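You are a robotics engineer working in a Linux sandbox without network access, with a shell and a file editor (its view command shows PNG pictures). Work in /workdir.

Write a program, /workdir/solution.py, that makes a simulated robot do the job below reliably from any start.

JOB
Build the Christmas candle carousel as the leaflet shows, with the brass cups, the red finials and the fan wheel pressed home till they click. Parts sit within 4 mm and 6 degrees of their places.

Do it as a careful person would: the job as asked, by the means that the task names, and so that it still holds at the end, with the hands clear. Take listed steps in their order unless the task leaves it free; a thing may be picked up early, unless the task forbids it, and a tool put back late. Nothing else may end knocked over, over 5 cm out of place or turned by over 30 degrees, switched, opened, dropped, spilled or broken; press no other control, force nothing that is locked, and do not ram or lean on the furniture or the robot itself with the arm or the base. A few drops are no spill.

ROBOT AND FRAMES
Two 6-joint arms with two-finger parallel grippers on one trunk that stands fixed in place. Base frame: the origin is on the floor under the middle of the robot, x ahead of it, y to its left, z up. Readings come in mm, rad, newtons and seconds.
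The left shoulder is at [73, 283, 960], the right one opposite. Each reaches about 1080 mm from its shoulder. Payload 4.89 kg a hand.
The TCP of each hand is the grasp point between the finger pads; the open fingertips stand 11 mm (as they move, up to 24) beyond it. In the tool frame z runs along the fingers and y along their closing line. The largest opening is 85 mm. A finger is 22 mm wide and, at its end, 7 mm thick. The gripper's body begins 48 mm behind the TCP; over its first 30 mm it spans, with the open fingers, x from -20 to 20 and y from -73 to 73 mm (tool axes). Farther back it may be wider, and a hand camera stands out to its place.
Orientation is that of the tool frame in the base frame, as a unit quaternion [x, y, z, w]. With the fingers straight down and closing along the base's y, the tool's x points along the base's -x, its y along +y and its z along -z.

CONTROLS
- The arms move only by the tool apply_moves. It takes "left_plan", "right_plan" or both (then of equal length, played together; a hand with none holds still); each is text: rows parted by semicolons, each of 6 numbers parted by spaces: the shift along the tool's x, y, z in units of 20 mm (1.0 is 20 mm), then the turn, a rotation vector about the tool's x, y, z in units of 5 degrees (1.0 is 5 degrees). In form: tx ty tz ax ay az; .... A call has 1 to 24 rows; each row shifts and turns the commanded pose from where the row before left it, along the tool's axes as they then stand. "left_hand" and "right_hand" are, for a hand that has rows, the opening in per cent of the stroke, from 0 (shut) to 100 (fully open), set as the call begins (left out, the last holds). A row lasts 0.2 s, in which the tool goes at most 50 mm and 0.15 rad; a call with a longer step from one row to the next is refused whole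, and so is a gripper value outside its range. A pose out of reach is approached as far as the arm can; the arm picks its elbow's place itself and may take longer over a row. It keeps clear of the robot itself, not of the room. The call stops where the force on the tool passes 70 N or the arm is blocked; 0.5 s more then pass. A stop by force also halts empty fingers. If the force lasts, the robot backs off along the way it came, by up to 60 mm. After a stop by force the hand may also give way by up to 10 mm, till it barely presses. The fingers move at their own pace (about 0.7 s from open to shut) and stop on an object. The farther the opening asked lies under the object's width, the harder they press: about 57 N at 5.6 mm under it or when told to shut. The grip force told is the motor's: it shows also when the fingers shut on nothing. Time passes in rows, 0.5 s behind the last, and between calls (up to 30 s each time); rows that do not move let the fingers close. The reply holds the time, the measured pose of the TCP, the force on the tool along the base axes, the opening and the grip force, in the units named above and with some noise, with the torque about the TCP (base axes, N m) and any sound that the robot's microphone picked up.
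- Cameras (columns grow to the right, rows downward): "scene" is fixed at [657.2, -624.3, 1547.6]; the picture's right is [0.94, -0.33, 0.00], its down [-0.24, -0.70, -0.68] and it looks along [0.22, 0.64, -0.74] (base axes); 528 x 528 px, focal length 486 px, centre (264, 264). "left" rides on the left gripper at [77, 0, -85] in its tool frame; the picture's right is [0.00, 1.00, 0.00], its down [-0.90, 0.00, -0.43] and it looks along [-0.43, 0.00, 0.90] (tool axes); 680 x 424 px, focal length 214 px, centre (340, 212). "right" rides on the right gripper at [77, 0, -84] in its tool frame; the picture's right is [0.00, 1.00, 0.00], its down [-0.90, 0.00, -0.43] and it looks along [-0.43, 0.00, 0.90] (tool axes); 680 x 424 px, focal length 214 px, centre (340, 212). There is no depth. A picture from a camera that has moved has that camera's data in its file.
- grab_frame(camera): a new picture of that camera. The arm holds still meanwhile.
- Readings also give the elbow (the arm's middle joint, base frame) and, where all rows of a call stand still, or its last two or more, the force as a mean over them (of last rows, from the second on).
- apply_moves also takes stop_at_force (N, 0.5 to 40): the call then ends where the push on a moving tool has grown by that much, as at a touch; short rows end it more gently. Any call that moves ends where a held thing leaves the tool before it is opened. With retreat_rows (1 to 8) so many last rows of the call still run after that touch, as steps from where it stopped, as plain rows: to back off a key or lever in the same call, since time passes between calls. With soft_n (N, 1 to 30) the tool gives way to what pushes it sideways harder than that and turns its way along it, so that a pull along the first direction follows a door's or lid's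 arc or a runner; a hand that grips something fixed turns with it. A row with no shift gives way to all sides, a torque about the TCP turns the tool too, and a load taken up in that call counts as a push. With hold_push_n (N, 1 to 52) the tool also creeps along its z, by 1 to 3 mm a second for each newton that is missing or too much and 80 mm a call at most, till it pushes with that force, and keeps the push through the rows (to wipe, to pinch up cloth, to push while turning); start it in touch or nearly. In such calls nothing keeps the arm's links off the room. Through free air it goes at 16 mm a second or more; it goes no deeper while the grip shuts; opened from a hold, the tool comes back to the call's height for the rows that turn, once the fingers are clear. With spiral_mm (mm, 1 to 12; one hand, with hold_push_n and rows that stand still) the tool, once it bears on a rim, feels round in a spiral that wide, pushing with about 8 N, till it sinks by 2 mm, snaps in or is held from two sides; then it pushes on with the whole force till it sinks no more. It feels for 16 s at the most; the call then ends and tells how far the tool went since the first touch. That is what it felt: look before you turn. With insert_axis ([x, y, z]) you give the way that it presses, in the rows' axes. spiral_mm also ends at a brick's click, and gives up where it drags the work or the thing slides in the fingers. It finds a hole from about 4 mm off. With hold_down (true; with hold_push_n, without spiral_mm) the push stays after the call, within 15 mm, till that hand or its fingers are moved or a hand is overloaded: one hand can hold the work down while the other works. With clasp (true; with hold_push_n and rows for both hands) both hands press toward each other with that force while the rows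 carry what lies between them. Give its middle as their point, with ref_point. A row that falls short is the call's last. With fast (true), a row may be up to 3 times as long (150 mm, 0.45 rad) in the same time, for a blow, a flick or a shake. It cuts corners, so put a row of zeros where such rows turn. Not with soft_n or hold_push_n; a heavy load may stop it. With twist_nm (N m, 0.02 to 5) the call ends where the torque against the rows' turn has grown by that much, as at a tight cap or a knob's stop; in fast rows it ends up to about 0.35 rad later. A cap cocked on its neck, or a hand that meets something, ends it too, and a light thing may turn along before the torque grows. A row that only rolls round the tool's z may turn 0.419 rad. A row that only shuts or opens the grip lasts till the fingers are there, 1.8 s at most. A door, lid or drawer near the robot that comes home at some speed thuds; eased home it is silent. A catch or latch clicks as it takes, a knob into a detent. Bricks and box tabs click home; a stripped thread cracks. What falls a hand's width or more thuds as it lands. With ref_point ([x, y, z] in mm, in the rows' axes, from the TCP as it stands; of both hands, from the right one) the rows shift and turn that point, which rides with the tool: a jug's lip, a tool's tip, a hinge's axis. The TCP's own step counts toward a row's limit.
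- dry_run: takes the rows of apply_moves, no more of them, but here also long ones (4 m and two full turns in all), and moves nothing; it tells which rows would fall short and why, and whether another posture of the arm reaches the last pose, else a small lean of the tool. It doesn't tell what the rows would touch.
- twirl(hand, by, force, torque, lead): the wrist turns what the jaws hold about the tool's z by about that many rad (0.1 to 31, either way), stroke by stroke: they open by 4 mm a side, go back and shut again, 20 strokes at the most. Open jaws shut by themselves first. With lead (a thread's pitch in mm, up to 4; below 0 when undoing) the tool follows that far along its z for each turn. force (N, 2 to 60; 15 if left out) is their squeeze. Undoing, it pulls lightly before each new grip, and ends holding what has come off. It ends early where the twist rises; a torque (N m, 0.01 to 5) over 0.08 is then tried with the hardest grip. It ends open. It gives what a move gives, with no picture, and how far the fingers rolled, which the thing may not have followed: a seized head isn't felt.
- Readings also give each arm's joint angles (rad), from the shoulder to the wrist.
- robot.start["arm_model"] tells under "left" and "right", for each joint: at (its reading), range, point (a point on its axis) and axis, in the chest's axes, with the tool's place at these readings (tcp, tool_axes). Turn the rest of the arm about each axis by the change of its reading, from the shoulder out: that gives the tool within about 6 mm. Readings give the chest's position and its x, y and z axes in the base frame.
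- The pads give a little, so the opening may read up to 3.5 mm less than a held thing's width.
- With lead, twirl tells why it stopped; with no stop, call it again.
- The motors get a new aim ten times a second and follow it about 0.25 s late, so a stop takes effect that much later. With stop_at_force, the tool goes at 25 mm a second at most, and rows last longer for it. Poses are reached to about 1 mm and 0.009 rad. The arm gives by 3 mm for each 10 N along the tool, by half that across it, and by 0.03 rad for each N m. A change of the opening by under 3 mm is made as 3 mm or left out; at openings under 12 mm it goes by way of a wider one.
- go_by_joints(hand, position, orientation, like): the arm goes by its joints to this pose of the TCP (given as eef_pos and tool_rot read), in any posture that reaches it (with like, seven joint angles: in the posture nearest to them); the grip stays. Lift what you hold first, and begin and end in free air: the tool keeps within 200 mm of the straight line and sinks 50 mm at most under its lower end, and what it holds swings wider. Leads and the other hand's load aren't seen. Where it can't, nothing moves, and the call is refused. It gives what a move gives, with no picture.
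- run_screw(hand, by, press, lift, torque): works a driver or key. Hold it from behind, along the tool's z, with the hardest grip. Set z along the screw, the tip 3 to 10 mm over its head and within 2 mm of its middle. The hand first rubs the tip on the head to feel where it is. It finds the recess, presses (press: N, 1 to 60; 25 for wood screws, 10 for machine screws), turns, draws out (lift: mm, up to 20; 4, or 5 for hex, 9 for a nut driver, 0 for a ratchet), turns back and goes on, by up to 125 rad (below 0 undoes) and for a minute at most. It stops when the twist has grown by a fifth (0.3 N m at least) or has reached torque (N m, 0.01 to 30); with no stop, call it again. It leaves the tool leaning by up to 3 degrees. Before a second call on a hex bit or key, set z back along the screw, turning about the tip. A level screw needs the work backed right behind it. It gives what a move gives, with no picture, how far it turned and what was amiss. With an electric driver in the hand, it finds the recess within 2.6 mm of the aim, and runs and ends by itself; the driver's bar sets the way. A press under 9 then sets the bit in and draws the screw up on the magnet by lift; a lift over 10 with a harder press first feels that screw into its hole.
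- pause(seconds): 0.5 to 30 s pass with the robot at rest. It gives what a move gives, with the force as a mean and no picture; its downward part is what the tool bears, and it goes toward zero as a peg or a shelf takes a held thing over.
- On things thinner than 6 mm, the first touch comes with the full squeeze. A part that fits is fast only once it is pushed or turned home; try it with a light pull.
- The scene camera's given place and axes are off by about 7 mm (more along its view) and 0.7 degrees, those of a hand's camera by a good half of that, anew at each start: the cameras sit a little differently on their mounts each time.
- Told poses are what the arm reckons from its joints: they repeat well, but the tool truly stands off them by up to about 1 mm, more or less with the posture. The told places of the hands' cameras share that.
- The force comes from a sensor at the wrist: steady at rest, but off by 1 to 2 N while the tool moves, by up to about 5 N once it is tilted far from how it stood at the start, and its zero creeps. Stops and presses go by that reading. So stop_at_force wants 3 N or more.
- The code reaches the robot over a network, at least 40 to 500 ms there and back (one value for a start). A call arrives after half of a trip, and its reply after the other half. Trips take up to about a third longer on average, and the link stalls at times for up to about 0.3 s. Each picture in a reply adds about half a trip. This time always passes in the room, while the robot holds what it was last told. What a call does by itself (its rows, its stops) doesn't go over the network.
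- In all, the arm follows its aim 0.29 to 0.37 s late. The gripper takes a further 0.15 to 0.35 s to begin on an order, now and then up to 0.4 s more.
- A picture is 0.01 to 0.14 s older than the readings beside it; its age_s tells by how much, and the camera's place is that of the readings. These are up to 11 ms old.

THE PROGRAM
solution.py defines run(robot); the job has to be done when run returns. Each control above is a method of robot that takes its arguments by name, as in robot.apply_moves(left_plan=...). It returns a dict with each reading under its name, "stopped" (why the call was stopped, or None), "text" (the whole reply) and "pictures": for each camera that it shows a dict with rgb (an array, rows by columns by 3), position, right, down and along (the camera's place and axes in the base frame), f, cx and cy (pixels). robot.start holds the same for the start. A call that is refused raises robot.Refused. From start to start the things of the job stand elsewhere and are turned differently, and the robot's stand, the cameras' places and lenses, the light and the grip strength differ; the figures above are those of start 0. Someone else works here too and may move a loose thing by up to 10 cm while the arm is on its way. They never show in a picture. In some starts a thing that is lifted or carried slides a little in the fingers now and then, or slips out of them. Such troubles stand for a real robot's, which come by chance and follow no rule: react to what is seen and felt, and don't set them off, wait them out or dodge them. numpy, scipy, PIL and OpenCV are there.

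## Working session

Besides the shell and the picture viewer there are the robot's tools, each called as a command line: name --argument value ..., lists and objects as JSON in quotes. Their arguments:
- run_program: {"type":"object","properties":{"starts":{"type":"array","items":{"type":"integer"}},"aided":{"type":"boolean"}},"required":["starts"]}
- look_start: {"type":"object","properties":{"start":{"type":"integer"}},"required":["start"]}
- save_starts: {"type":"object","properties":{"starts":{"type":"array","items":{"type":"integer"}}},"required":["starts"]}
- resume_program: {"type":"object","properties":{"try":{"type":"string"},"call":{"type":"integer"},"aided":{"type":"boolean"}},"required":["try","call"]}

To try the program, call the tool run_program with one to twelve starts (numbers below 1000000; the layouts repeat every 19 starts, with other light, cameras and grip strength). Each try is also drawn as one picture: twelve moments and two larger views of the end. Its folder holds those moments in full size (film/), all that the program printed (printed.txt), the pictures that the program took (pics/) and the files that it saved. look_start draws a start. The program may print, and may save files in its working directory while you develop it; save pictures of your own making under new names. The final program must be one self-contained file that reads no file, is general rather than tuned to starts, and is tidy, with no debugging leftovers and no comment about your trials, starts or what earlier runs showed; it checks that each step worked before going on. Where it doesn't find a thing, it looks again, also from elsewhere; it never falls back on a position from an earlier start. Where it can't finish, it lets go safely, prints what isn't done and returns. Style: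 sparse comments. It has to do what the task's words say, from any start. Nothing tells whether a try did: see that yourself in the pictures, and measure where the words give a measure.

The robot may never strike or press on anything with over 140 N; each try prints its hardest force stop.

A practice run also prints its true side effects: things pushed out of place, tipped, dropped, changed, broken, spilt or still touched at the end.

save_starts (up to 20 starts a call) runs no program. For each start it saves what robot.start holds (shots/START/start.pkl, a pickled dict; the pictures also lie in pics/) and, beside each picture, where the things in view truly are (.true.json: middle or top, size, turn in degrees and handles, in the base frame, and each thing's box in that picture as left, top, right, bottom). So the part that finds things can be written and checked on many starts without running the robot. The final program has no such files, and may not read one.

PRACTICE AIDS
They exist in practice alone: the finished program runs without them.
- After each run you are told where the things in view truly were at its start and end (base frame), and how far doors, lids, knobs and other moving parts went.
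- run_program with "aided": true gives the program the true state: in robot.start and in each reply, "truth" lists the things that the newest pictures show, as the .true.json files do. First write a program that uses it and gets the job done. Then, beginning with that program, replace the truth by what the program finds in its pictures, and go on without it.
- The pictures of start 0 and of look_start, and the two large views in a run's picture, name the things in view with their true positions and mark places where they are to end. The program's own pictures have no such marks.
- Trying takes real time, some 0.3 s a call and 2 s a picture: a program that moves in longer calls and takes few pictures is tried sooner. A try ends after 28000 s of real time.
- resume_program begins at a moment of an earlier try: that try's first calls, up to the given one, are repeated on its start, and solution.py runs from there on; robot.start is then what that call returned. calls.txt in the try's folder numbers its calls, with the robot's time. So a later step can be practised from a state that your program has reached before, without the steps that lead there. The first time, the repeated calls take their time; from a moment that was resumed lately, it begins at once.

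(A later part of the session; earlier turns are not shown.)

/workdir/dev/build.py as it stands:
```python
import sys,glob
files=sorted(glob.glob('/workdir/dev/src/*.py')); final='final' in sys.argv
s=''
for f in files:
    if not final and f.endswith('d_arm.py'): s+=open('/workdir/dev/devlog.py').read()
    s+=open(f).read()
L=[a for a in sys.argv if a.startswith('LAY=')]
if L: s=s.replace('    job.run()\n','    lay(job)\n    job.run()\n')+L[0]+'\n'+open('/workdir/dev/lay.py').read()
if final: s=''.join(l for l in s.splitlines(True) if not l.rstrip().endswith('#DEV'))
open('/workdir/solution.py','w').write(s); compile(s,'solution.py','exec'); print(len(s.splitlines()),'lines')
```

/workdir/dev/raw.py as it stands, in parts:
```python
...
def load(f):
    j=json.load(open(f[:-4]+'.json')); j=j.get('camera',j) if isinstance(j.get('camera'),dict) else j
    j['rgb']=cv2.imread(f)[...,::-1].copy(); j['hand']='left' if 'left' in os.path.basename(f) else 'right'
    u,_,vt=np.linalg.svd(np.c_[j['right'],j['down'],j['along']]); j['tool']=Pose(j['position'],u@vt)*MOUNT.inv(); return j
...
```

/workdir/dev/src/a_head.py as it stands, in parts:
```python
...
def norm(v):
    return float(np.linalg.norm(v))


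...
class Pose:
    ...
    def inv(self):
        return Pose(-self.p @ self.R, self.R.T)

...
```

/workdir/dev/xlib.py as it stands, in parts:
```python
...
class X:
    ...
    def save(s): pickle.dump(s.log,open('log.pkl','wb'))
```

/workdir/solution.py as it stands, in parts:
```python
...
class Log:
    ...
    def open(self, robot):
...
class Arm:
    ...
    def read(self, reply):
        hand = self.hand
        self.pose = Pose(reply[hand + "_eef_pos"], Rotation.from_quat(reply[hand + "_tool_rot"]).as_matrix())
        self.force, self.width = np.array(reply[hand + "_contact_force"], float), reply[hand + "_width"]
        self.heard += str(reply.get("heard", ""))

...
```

```bash
cd /workdir/dev; python3 build.py final; grep -nE "LOG|DEV|truth|again\"" ../solution.py; awk 'length>120' ../solution.py | wc -l; diff ../solution.py final_v2.py; cp ../solution.py final_v3.py
```

```text
1881 lines
0
1593,1594c1593,1594
<         arm, grasp, (tool, opening) = grip
<         if self.pick(arm, part, grasp, tool, opening):
---
>         arm, grasp, take = grip
>         if self.pick(arm, part, grasp, *take):
```

run_program --starts '[130,131,132,133,134]'

```text
start 130: the program ran to its end; ended at 1193 s after 627 calls; force stops 0; side effects: none; picture: runs/032_start130/film.png
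truly, at the start (base frame, mm): carousel base middle [948.0, 134.0, 750.0], turned 103.0 degrees; turntable middle [968.0, -65.0, 837.0], turned -83.0 degrees; fir tree middle [677.0, 475.0, 772.0], turned -61.0 degrees; fir tree middle [672.0, 540.0, 772.0], turned -163.0 degrees; fir tree middle [676.0, 43.0, 772.0], turned 49.0 degrees; pillar middle [793.0, 475.0, 821.0], turned -90.0 degrees; pillar middle [793.0, 415.0, 821.0], turned -90.0 degrees; cross bar middle [786.0, 132.0, 747.0], turned -89.0 degrees; candle middle [815.0, -36.0, 778.0], turned -90.0 degrees; candle middle [815.0, -98.0, 778.0], turned -90.0 degrees; candle middle [815.0, -160.0, 778.0], turned -90.0 degrees; candle middle [815.0, -222.0, 778.0], turned -90.0 degrees; star middle [689.0, 406.0, 770.0], turned 31.0 degrees; finial middle [846.0, 613.0, 750.0], turned -110.0 degrees; finial middle [944.0, -164.0, 750.0], turned -124.0 degrees; candle cup middle [699.0, -169.0, 754.0], turned 98.0 degrees
truly, at the end (base frame, mm): carousel base middle [763.0, 107.0, 750.0], turned 104.0 degrees; turntable middle [763.0, 106.0, 839.0], turned -77.0 degrees; fir tree middle [773.0, 140.0, 800.0], turned -154.0 degrees; fir tree middle [729.0, 98.0, 800.0], turned 126.0 degrees; fir tree middle [787.0, 81.0, 800.0], turned 125.0 degrees; pillar middle [783.0, 29.0, 821.0], turned -149.0 degrees; pillar middle [744.0, 184.0, 821.0], turned -123.0 degrees; cross bar middle [763.0, 106.0, 877.0], turned -76.0 degrees; candle middle [818.0, 170.0, 799.0], turned -58.0 degrees; candle middle [841.0, 77.0, 799.0], turned -44.0 degrees; candle middle [708.0, 43.0, 799.0], turned -74.0 degrees; candle middle [684.0, 137.0, 799.0], turned -100.0 degrees; star middle [763.0, 106.0, 970.0],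 turned -76.0 degrees; finial middle [744.0, 184.0, 898.0], turned -91.0 degrees; finial middle [783.0, 29.0, 898.0], turned 15.0 degrees; candle cup middle [842.0, 77.0, 765.0], turned 143.0 degrees
The carousel is built.

start 131: the program ran to its end; ended at 1020 s after 540 calls; force stops 0; side effects: none; picture: runs/032_start131/film.png
truly, at the start (base frame, mm): carousel base middle [935.0, -16.0, 750.0], turned 43.0 degrees; turntable middle [963.0, -262.0, 837.0], turned -80.0 degrees; fir tree middle [676.0, 192.0, 772.0], turned -21.0 degrees; fir tree middle [839.0, 399.0, 772.0], turned -126.0 degrees; fir tree middle [688.0, 336.0, 772.0], turned 47.0 degrees; pillar middle [793.0, 325.0, 821.0], turned -90.0 degrees; pillar middle [793.0, 265.0, 821.0], turned -90.0 degrees; cross bar middle [750.0, -8.0, 747.0], turned -89.0 degrees; candle middle [813.0, -207.0, 778.0], turned -85.0 degrees; candle middle [819.0, -269.0, 778.0], turned -85.0 degrees; candle middle [824.0, -331.0, 778.0], turned -85.0 degrees; candle middle [830.0, -392.0, 778.0], turned -85.0 degrees; star middle [867.0, 258.0, 770.0], turned -155.0 degrees; finial middle [707.0, 116.0, 750.0], turned 89.0 degrees; finial middle [685.0, -54.0, 750.0], turned -101.0 degrees; candle cup middle [723.0, -216.0, 752.0], turned -98.0 degrees
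truly, at the end (base frame, mm): carousel base middle [763.0, 12.0, 750.0], turned 57.0 degrees; turntable middle [763.0, 12.0, 839.0], turned -66.0 degrees; fir tree middle [791.0, -9.0, 800.0], turned 72.0 degrees; fir tree middle [766.0, 47.0, 800.0], turned -173.0 degrees; fir tree middle [731.0, -3.0, 800.0], turned 50.0 degrees; pillar middle [807.0, 78.0, 821.0], turned -26.0 degrees; pillar middle [719.0, -55.0, 821.0], turned -90.0 degrees; cross bar middle [763.0, 12.0, 877.0], turned 57.0 degrees; candle middle [794.0, -67.0, 799.0], turned -129.0 degrees; candle middle [732.0, 90.0, 799.0], turned -139.0 degrees; candle middle [846.0, 14.0, 799.0], turned -100.0 degrees; candle middle [678.0, 9.0, 799.0], turned -99.0 degrees; star middle [762.0, 12.0, 970.0], turned -123.0 degrees; finial middle [719.0, -55.0, 898.0], turned -53.0 degrees; finial middle [807.0, 78.0, 898.0], turned -137.0 degrees; candle cup middle [794.0, -67.0, 765.0], turned -153.0 degrees
The carousel is built.

start 132: the program ran to its end; ended at 1230 s after 581 calls; force stops 0; side effects: none; picture: runs/032_start132/film.png
truly, at the start (base frame, mm): carousel base middle [911.0, -20.0, 750.0], turned -95.0 degrees; turntable middle [955.0, -356.0, 831.0], turned 76.0 degrees; fir tree middle [747.0, 405.0, 772.0], turned 6.0 degrees; fir tree middle [700.0, 430.0, 751.0], turned -149.0 degrees; fir tree middle [734.0, 97.0, 772.0], turned -52.0 degrees; pillar middle [762.0, 336.0, 821.0], turned -91.0 degrees; pillar middle [760.0, 276.0, 821.0], turned -91.0 degrees; cross bar middle [750.0, 0.0, 747.0], turned -95.0 degrees; candle middle [809.0, -207.0, 778.0], turned -90.0 degrees; candle middle [809.0, -269.0, 778.0], turned -90.0 degrees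; candle middle [809.0, -331.0, 778.0], turned -90.0 degrees; candle middle [809.0, -393.0, 778.0], turned -90.0 degrees; star middle [770.0, 151.0, 770.0], turned 160.0 degrees; finial middle [694.0, -5.0, 750.0], turned 76.0 degrees; finial middle [652.0, -340.0, 750.0], turned -141.0 degrees; candle cup middle [744.0, -128.0, 754.0], turned -179.0 degrees
truly, at the end (base frame, mm): carousel base middle [767.0, -3.0, 750.0], turned -98.0 degrees; turntable middle [768.0, -3.0, 839.0], turned 140.0 degrees; fir tree middle [733.0, 3.0, 800.0], turned -3.0 degrees; fir tree middle [790.0, 24.0, 800.0], turned -113.0 degrees; fir tree middle [780.0, -36.0, 800.0], turned -9.0 degrees; pillar middle [757.0, -83.0, 821.0], turned -177.0 degrees; pillar middle [778.0, 76.0, 821.0], turned -133.0 degrees; cross bar middle [767.0, -3.0, 877.0], turned -97.0 degrees; candle middle [829.0, -60.0, 799.0], turned -103.0 degrees; candle middle [705.0, 54.0, 799.0], turned -109.0 degrees; candle middle [842.0, 36.0, 799.0], turned -76.0 degrees; candle middle [692.0, -42.0, 799.0], turned -74.0 degrees; star middle [767.0, -2.0, 970.0], turned 82.0 degrees; finial middle [778.0, 76.0, 898.0], turned 36.0 degrees; finial middle [757.0, -83.0, 898.0], turned -155.0 degrees; candle cup middle [693.0, -42.0, 765.0], turned -158.0 degrees
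The carousel is built.

start 133: the program ran to its end; ended at 1321 s after 625 calls; force stops 0; side effects: none; picture: runs/032_start133/film.png
truly, at the start (base frame, mm): carousel base middle [953.0, 55.0, 750.0], turned -92.0 degrees; turntable middle [988.0, -273.0, 831.0], turned 143.0 degrees; fir tree middle [780.0, 523.0, 772.0], turned -134.0 degrees; fir tree middle [891.0, 177.0, 751.0], turned -114.0 degrees; fir tree middle [828.0, 483.0, 772.0], turned 91.0 degrees; pillar middle [860.0, 381.0, 821.0], turned -97.0 degrees; pillar middle [853.0, 322.0, 821.0], turned -97.0 degrees; cross bar middle [796.0, 95.0, 747.0], turned -84.0 degrees; candle middle [859.0, -107.0, 778.0], turned -90.0 degrees; candle middle [859.0, -169.0, 778.0], turned -90.0 degrees; candle middle [859.0, -231.0, 778.0], turned -90.0 degrees; candle middle [859.0, -293.0, 778.0], turned -90.0 degrees; star middle [727.0, 422.0, 770.0], turned -84.0 degrees; finial middle [724.0, 201.0, 750.0], turned -47.0 degrees; finial middle [738.0, -192.0, 750.0], turned 38.0 degrees; candle cup middle [736.0, -76.0, 754.0], turned -135.0 degrees
truly, at the end (base frame, mm): carousel base middle [812.0, 48.0, 750.0], turned -92.0 degrees; turntable middle [811.0, 48.0, 839.0], turned 149.0 degrees; fir tree middle [776.0, 49.0, 800.0], turned -129.0 degrees; fir tree middle [828.0, 18.0, 800.0], turned 78.0 degrees; fir tree middle [829.0, 78.0, 800.0], turned -26.0 degrees; pillar middle [815.0, 128.0, 821.0], turned -170.0 degrees; pillar middle [808.0, -32.0, 821.0], turned -152.0 degrees; cross bar middle [812.0, 48.0, 877.0], turned -92.0 degrees; candle middle [882.0, 93.0, 799.0], turned -61.0 degrees; candle middle [878.0, -2.0, 799.0], turned -110.0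 degrees; candle middle [741.0, 2.0, 799.0], turned -81.0 degrees; candle middle [744.0, 99.0, 799.0], turned -107.0 degrees; star middle [812.0, 49.0, 970.0], turned 88.0 degrees; finial middle [815.0, 128.0, 898.0], turned 156.0 degrees; finial middle [808.0, -32.0, 898.0], turned -164.0 degrees; candle cup middle [882.0, 94.0, 765.0], turned -92.0 degrees
The carousel is built.

start 134: the program ran to its end; ended at 1164 s after 555 calls; force stops 0; side effects: none; picture: runs/032_start134/film.png
truly, at the start (base frame, mm): carousel base middle [894.0, 60.0, 750.0], turned -95.0 degrees; turntable middle [941.0, -384.0, 831.0], turned 114.0 degrees; fir tree middle [700.0, 428.0, 772.0], turned -110.0 degrees; fir tree middle [694.0, 215.0, 772.0], turned 78.0 degrees; fir tree middle [672.0, 151.0, 772.0], turned -173.0 degrees; pillar middle [800.0, 352.0, 821.0], turned -90.0 degrees; pillar middle [800.0, 292.0, 821.0], turned -90.0 degrees; cross bar middle [736.0, 58.0, 747.0], turned 89.0 degrees; candle middle [815.0, -160.0, 778.0], turned -91.0 degrees; candle middle [814.0, -222.0, 778.0], turned -91.0 degrees; candle middle [813.0, -284.0, 778.0], turned -91.0 degrees; candle middle [812.0, -346.0, 778.0], turned -91.0 degrees; star middle [682.0, 78.0, 770.0], turned 147.0 degrees; finial middle [848.0, 492.0, 750.0], turned 71.0 degrees; finial middle [778.0, -96.0, 750.0], turned -35.0 degrees; candle cup middle [677.0, -334.0, 754.0], turned 130.0 degrees
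truly, at the end (base frame, mm): carousel base middle [764.0, 9.0, 750.0], turned -95.0 degrees; turntable middle [764.0, 9.0, 839.0], turned 144.0 degrees; fir tree middle [729.0, 13.0, 800.0], turned -142.0 degrees; fir tree middle [785.0, 37.0, 800.0], turned -52.0 degrees; fir tree middle [779.0, -23.0, 800.0], turned -101.0 degrees; pillar middle [757.0, -71.0, 821.0], turned -164.0 degrees; pillar middle [771.0, 89.0, 821.0], turned -118.0 degrees; cross bar middle [764.0, 9.0, 877.0], turned 85.0 degrees; candle middle [691.0, -33.0, 799.0], turned -95.0 degrees; candle middle [828.0, -45.0, 799.0], turned -104.0 degrees; candle middle [699.0, 63.0, 799.0], turned -122.0 degrees; candle middle [837.0, 51.0, 799.0], turned -76.0 degrees; star middle [764.0, 10.0, 970.0], turned 85.0 degrees; finial middle [771.0, 89.0, 898.0], turned 52.0 degrees; finial middle [757.0, -71.0, 898.0], turned -175.0 degrees; candle cup middle [691.0, -33.0, 765.0], turned 152.0 degrees
The carousel is built.
```

run_program --starts '[135,136,137,138,139]'

```text
start 135: the program ran to its end; ended at 1066 s after 569 calls; force stops 0; side effects: none; picture: runs/033_start135/film.png
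truly, at the start (base frame, mm): carousel base middle [854.0, 15.0, 750.0], turned -104.0 degrees; turntable middle [961.0, -209.0, 837.0], turned -106.0 degrees; fir tree middle [699.0, 435.0, 772.0], turned -175.0 degrees; fir tree middle [615.0, 165.0, 772.0], turned -92.0 degrees; fir tree middle [614.0, 405.0, 772.0], turned -154.0 degrees; pillar middle [743.0, 375.0, 821.0], turned -90.0 degrees; pillar middle [743.0, 315.0, 821.0], turned -90.0 degrees; cross bar middle [692.0, 48.0, 747.0], turned -94.0 degrees; candle middle [759.0, -157.0, 778.0], turned -90.0 degrees; candle middle [759.0, -219.0, 778.0], turned -90.0 degrees; candle middle [759.0, -281.0, 778.0], turned -90.0 degrees; candle middle [759.0, -343.0, 778.0], turned -90.0 degrees; star middle [622.0, 338.0, 770.0], turned -162.0 degrees; finial middle [639.0, -49.0, 750.0], turned 172.0 degrees; finial middle [690.0, 189.0, 750.0], turned -44.0 degrees; candle cup middle [640.0, -202.0, 754.0], turned 45.0 degrees
truly, at the end (base frame, mm): carousel base middle [720.0, 13.0, 750.0], turned -103.0 degrees; turntable middle [721.0, 13.0, 839.0], turned -104.0 degrees; fir tree middle [745.0, 38.0, 800.0], turned 116.0 degrees; fir tree middle [730.0, -21.0, 800.0], turned -43.0 degrees; fir tree middle [687.0, 21.0, 800.0], turned -164.0 degrees; pillar middle [702.0, -66.0, 821.0], turned 177.0 degrees; pillar middle [739.0, 90.0, 821.0], turned -123.0 degrees; cross bar middle [721.0, 13.0, 877.0], turned -103.0 degrees; candle middle [798.0, 44.0, 799.0], turned -117.0 degrees; candle middle [776.0, -50.0, 799.0], turned -103.0 degrees; candle middle [664.0, 76.0, 799.0], turned -112.0 degrees; candle middle [642.0, -19.0, 799.0], turned -87.0 degrees; star middle [720.0, 13.0, 970.0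], turned 77.0 degrees; finial middle [739.0, 90.0, 898.0], turned 67.0 degrees; finial middle [702.0, -66.0, 898.0], turned 86.0 degrees; candle cup middle [799.0, 43.0, 765.0], turned 73.0 degrees
The carousel is built.

start 136: the program ran to its end; ended at 1126 s after 570 calls; force stops 0; side effects: none; picture: runs/033_start136/film.png
truly, at the start (base frame, mm): carousel base middle [892.0, 62.0, 750.0], turned -80.0 degrees; turntable middle [984.0, -200.0, 837.0], turned -66.0 degrees; fir tree middle [693.0, 21.0, 772.0], turned -49.0 degrees; fir tree middle [728.0, 438.0, 772.0], turned 10.0 degrees; fir tree middle [685.0, 434.0, 772.0], turned 5.0 degrees; pillar middle [798.0, 364.0, 821.0], turned -88.0 degrees; pillar middle [800.0, 304.0, 821.0], turned -88.0 degrees; cross bar middle [719.0, 10.0, 747.0], turned -86.0 degrees; candle middle [808.0, -182.0, 778.0], turned -87.0 degrees; candle middle [811.0, -244.0, 778.0], turned -87.0 degrees; candle middle [814.0, -306.0, 778.0], turned -87.0 degrees; candle middle [818.0, -368.0, 778.0], turned -87.0 degrees; star middle [803.0, 451.0, 770.0], turned 117.0 degrees; finial middle [978.0, 215.0, 750.0], turned -48.0 degrees; finial middle [678.0, 193.0, 750.0], turned 153.0 degrees; candle cup middle [736.0, -460.0, 754.0], turned 140.0 degrees
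truly, at the end (base frame, mm): carousel base middle [765.0, -2.0, 750.0], turned -81.0 degrees; turntable middle [765.0, -1.0, 839.0], turned -80.0 degrees; fir tree middle [787.0, -29.0, 800.0], turned 69.0 degrees; fir tree middle [730.0, -7.0, 800.0], turned -3.0 degrees; fir tree middle [777.0, 31.0, 800.0], turned -115.0 degrees; pillar middle [777.0, -81.0, 821.0], turned -123.0 degrees; pillar middle [752.0, 77.0, 821.0], turned -66.0 degrees; cross bar middle [765.0, -2.0, 877.0], turned -81.0 degrees; candle middle [704.0, -60.0, 799.0], turned -64.0 degrees; candle middle [825.0, 56.0, 799.0], turned -83.0 degrees; candle middle [840.0, -38.0, 799.0], turned -78.0 degrees; candle middle [689.0, 35.0, 799.0], turned -92.0 degrees; star middle [765.0, -1.0, 970.0], turned 99.0 degrees; finial middle [777.0, -81.0, 898.0], turned 168.0 degrees; finial middle [752.0, 77.0, 898.0], turned 34.0 degrees; candle cup middle [690.0, 35.0, 765.0], turned 147.0 degrees
The carousel is built.

start 137: the program ran to its end; ended at 1111 s after 520 calls; force stops 0; side effects: none; picture: runs/033_start137/film.png
truly, at the start (base frame, mm): carousel base middle [828.0, 85.0, 750.0], turned -88.0 degrees; turntable middle [923.0, -324.0, 831.0], turned 111.0 degrees; fir tree middle [601.0, 367.0, 772.0], turned 67.0 degrees; fir tree middle [770.0, 464.0, 772.0], turned 129.0 degrees; fir tree middle [666.0, 70.0, 772.0], turned -63.0 degrees; pillar middle [699.0, 388.0, 821.0], turned -86.0 degrees; pillar middle [703.0, 328.0, 821.0], turned -86.0 degrees; cross bar middle [690.0, 50.0, 747.0], turned -90.0 degrees; candle middle [759.0, -157.0, 778.0], turned -90.0 degrees; candle middle [759.0, -219.0, 778.0], turned -90.0 degrees; candle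 middle [759.0, -281.0, 778.0], turned -90.0 degrees; candle middle [759.0, -343.0, 778.0], turned -90.0 degrees; star middle [640.0, -5.0, 770.0], turned 54.0 degrees; finial middle [688.0, 505.0, 750.0], turned 105.0 degrees; finial middle [641.0, -192.0, 750.0], turned -112.0 degrees; candle cup middle [629.0, -338.0, 754.0], turned 12.0 degrees
truly, at the end (base frame, mm): carousel base middle [778.0, 60.0, 750.0], turned -88.0 degrees; turntable middle [778.0, 60.0, 839.0], turned 154.0 degrees; fir tree middle [794.0, 92.0, 800.0], turned -35.0 degrees; fir tree middle [743.0, 58.0, 800.0], turned 105.0 degrees; fir tree middle [798.0, 31.0, 800.0], turned -10.0 degrees; pillar middle [781.0, -20.0, 821.0], turned 178.0 degrees; pillar middle [775.0, 140.0, 821.0], turned -121.0 degrees; cross bar middle [778.0, 60.0, 877.0], turned -88.0 degrees; candle middle [845.0, 111.0, 799.0], turned -58.0 degrees; candle middle [848.0, 15.0, 799.0], turned -97.0 degrees; candle middle [707.0, 106.0, 799.0], turned -100.0 degrees; candle middle [711.0, 10.0, 799.0], turned -67.0 degrees; star middle [778.0, 61.0, 970.0], turned -88.0 degrees; finial middle [775.0, 140.0, 898.0], turned 163.0 degrees; finial middle [781.0, -20.0, 898.0], turned -163.0 degrees; candle cup middle [845.0, 111.0, 765.0], turned -66.0 degrees
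The carousel is built.

start 138: the program ran to its end; ended at 1338 s after 699 calls; force stops 0; side effects: none; picture: runs/033_start138/film.png
truly, at the start (base frame, mm): carousel base middle [926.0, 159.0, 750.0], turned 99.0 degrees; turntable middle [1090.0, -139.0, 827.0], turned -124.0 degrees; fir tree middle [685.0, 558.0, 772.0], turned 154.0 degrees; fir tree middle [726.0, 186.0, 772.0], turned 27.0 degrees; fir tree middle [695.0, 99.0, 772.0], turned 102.0 degrees; pillar middle [768.0, 519.0, 821.0], turned -89.0 degrees; pillar middle [769.0, 459.0, 821.0], turned -89.0 degrees; cross bar middle [755.0, 146.0, 747.0], turned -89.0 degrees; candle middle [785.0, -62.0, 778.0], turned -86.0 degrees; candle middle [789.0, -123.0, 778.0], turned -86.0 degrees; candle middle [794.0, -185.0, 778.0], turned -86.0 degrees; candle middle [799.0, -247.0, 778.0], turned -86.0 degrees; star middle [921.0, 557.0, 770.0], turned 50.0 degrees; finial middle [701.0, 321.0, 750.0], turned -15.0 degrees; finial middle [912.0, -15.0, 750.0], turned -178.0 degrees; candle cup middle [804.0, -325.0, 754.0], turned 80.0 degrees
truly, at the end (base frame, mm): carousel base middle [767.0, 96.0, 750.0], turned 105.0 degrees; turntable middle [766.0, 96.0, 839.0], turned -76.0 degrees; fir tree middle [776.0, 130.0, 800.0], turned 122.0 degrees; fir tree middle [732.0, 88.0, 800.0], turned 14.0 degrees; fir tree middle [791.0, 71.0, 800.0], turned -44.0 degrees; pillar middle [787.0, 19.0, 821.0], turned -150.0 degrees; pillar middle [747.0, 173.0, 821.0], turned -128.0 degrees; cross bar middle [767.0, 96.0, 877.0], turned -75.0 degrees; candle middle [821.0, 160.0, 799.0], turned -17.0 degrees; candle middle [845.0, 67.0, 799.0], turned -69.0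 degrees; candle middle [712.0, 32.0, 799.0], turned -64.0 degrees; candle middle [688.0, 125.0, 799.0], turned -95.0 degrees; star middle [767.0, 96.0, 970.0], turned -76.0 degrees; finial middle [747.0, 173.0, 898.0], turned -38.0 degrees; finial middle [787.0, 18.0, 899.0], turned -175.0 degrees; candle cup middle [712.0, 32.0, 765.0], turned 120.0 degrees
The carousel is built.

start 139: the program ran to its end; ended at 1274 s after 639 calls; force stops 0; side effects: none; picture: runs/033_start139/film.png
truly, at the start (base frame, mm): carousel base middle [930.0, -31.0, 750.0], turned -92.0 degrees; turntable middle [934.0, -327.0, 827.0], turned 87.0 degrees; fir tree middle [678.0, 367.0, 772.0], turned 155.0 degrees; fir tree middle [752.0, 51.0, 772.0], turned 58.0 degrees; fir tree middle [821.0, 415.0, 772.0], turned 135.0 degrees; pillar middle [792.0, 302.0, 821.0], turned -88.0 degrees; pillar middle [794.0, 242.0, 821.0], turned -88.0 degrees; cross bar middle [770.0, 4.0, 747.0], turned -99.0 degrees; candle middle [787.0, -196.0, 778.0], turned -93.0 degrees; candle middle [784.0, -258.0, 778.0], turned -93.0 degrees; candle middle [780.0, -319.0, 778.0], turned -93.0 degrees; candle middle [776.0, -381.0, 778.0], turned -93.0 degrees; star middle [669.0, 167.0, 770.0], turned -63.0 degrees; finial middle [840.0, 484.0, 750.0], turned 30.0 degrees; finial middle [687.0, 94.0, 750.0], turned 133.0 degrees; candle cup middle [875.0, -181.0, 754.0], turned 51.0 degrees
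truly, at the end (base frame, mm): carousel base middle [765.0, 14.0, 750.0], turned -91.0 degrees; turntable middle [765.0, 13.0, 839.0], turned 29.0 degrees; fir tree middle [782.0, -17.0, 800.0], turned -160.0 degrees; fir tree middle [730.0, 14.0, 800.0], turned 32.0 degrees; fir tree middle [784.0, 43.0, 800.0], turned 17.0 degrees; pillar middle [763.0, -66.0, 821.0], turned -165.0 degrees; pillar middle [766.0, 94.0, 821.0], turned -110.0 degrees; cross bar middle [765.0, 14.0, 877.0], turned -91.0 degrees; candle middle [695.0, -34.0, 799.0], turned -91.0 degrees; candle middle [697.0, 63.0, 799.0], turned -124.0 degrees; candle middle [834.0, 61.0, 799.0], turned -87.0 degrees; candle middle [833.0, -36.0, 799.0], turned -94.0 degrees; star middle [766.0, 14.0, 970.0], turned -91.0 degrees; finial middle [766.0, 94.0, 898.0], turned -164.0 degrees; finial middle [763.0, -66.0, 898.0], turned -8.0 degrees; candle cup middle [833.0, -36.0, 765.0], turned 38.0 degrees
The carousel is built.
```

```bash
cd /workdir/runs; for d in 032_* 033_*; do cmp $d/solution.py ../solution.py && echo "$d same: $(cat $d/printed.txt)"; done; grep -nE "LOG|DEV|truth|open\(" ../solution.py; ls 033_start139/pics | tail -4
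python3 - <<'E'
from PIL import Image, ImageDraw
import glob,json,numpy as np
ends={130:(763,107),131:(763,12),132:(767,-3),133:(812,48),134:(764,9),135:(720,13),136:(765,-2),137:(778,60),138:(767,96),139:(765,14)}
print(open(sorted(glob.glob('033_start139/pics/*.json'))[-1]).read()[:500])
E
```

```text
032_start130 same: The carousel is built.
032_start131 same: The carousel is built.
032_start132 same: The carousel is built.
032_start133 same: The carousel is built.
032_start134 same: The carousel is built.
033_start135 same: The carousel is built.
033_start136 same: The carousel is built.
033_start137 same: The carousel is built.
033_start138 same: The carousel is built.
033_start139 same: The carousel is built.
690_right.json
690_right.png
692_right.json
692_right.png
{"position": [582.3, -371.5, 1026.1], "right": [-0.4226, 0.9063, -0.0022], "down": [0.4505, 0.2122, 0.8672], "along": [0.7864, 0.3655, -0.498], "f": 213.7, "cx": 340.0, "cy": 212.0, "age_s": 0.092}
```

```bash
cd /workdir/runs; python3 - <<'E'
from PIL import Image, ImageDraw
import glob,json,numpy as np,cv2,re
ends={130:(763,107),131:(763,12),132:(767,-3),133:(812,48),134:(764,9),135:(720,13),136:(765,-2),137:(778,60),138:(767,96),139:(765,14)}
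W=Image.new('RGB',(5*340,2*420))
for i,(s,(x,y)) in enumerate(ends.items()):
    d=glob.glob('03[23]_start%d'%s)[0]
    fs=sorted(glob.glob(d+'/pics/*.json'),key=lambda f:int(f.split('/')[-1].split('_')[0]))
    f=fs[-1]; c=json.load(open(f)); im=np.array(Image.open(f[:-4]+'png').convert('RGB'))
    R=np.array([c['right'],c['down'],c['along']]); z=np.array([x,y,860.])-c['position']; dist=np.linalg.norm(z); z/=dist
    r=np.cross(z,[0,0,1]); r/=np.linalg.norm(r); V=np.array([r,np.cross(z,r),z])
    K=np.array([[c['f'],0,c['cx']],[0,c['f'],c['cy']],[0,0,1]]); F=dist*1.15; K2=np.array([[F,0,170],[0,F,200],[0,0,1]])
    out=cv2.warpPerspective(im,K@R@V.T@np.linalg.inv(K2),(340,420),flags=cv2.WARP_INVERSE_MAP|cv2.INTER_CUBIC)
    t=Image.fromarray(out); ImageDraw.Draw(t).text((5,5),str(s),fill='yellow'); W.paste(t,(i%5*340,i//5*420))
W.save('/tmp/ends3.png')
E
```

```text
(no output)
```

View /tmp/ends3.png

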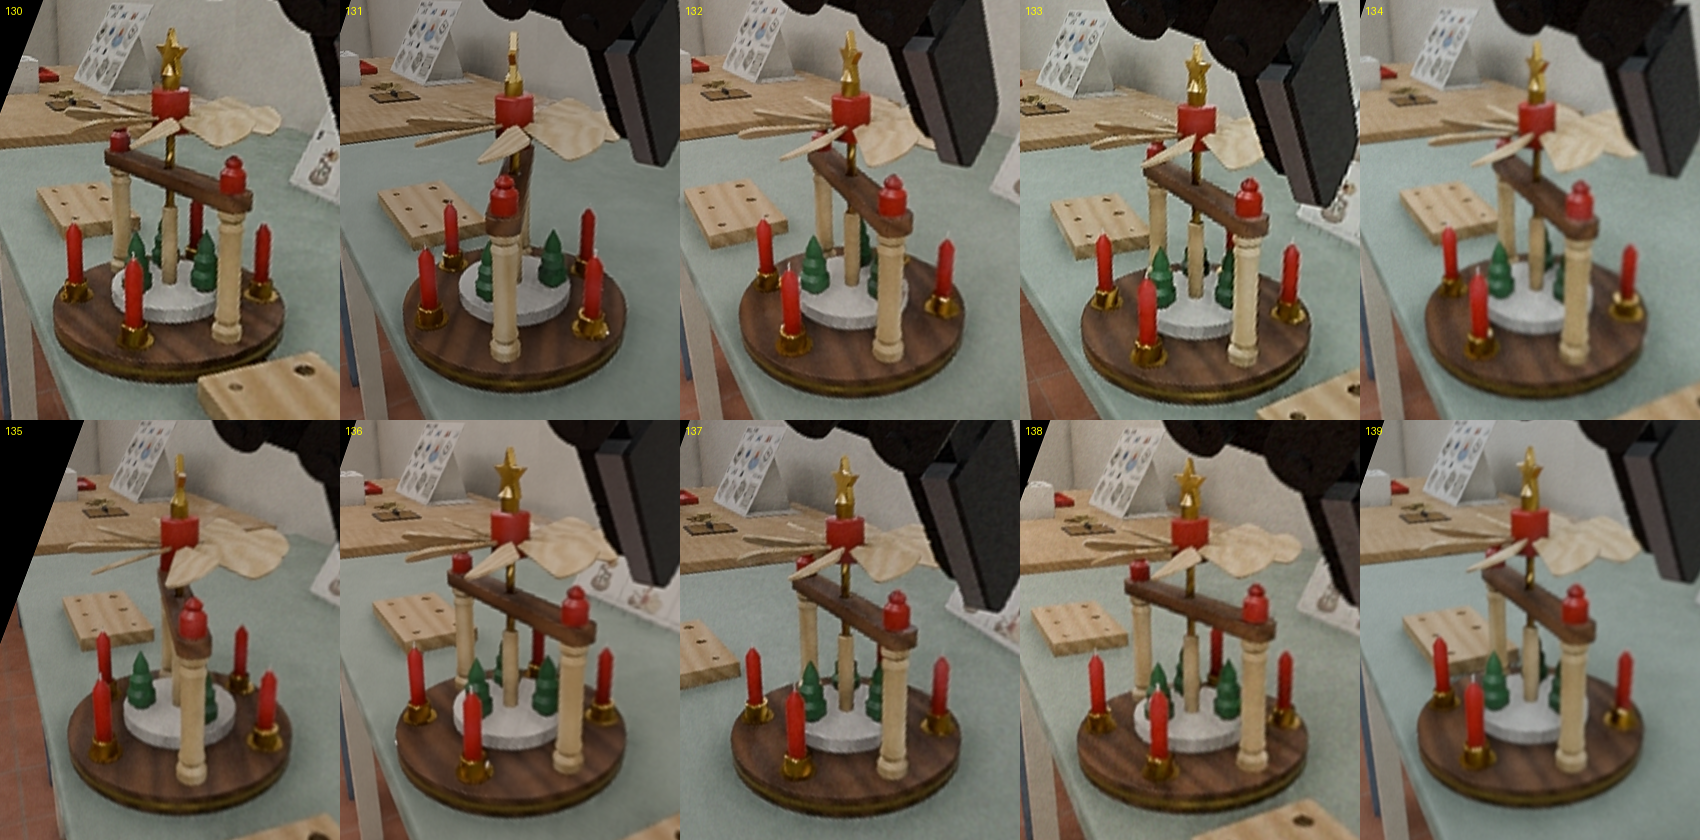

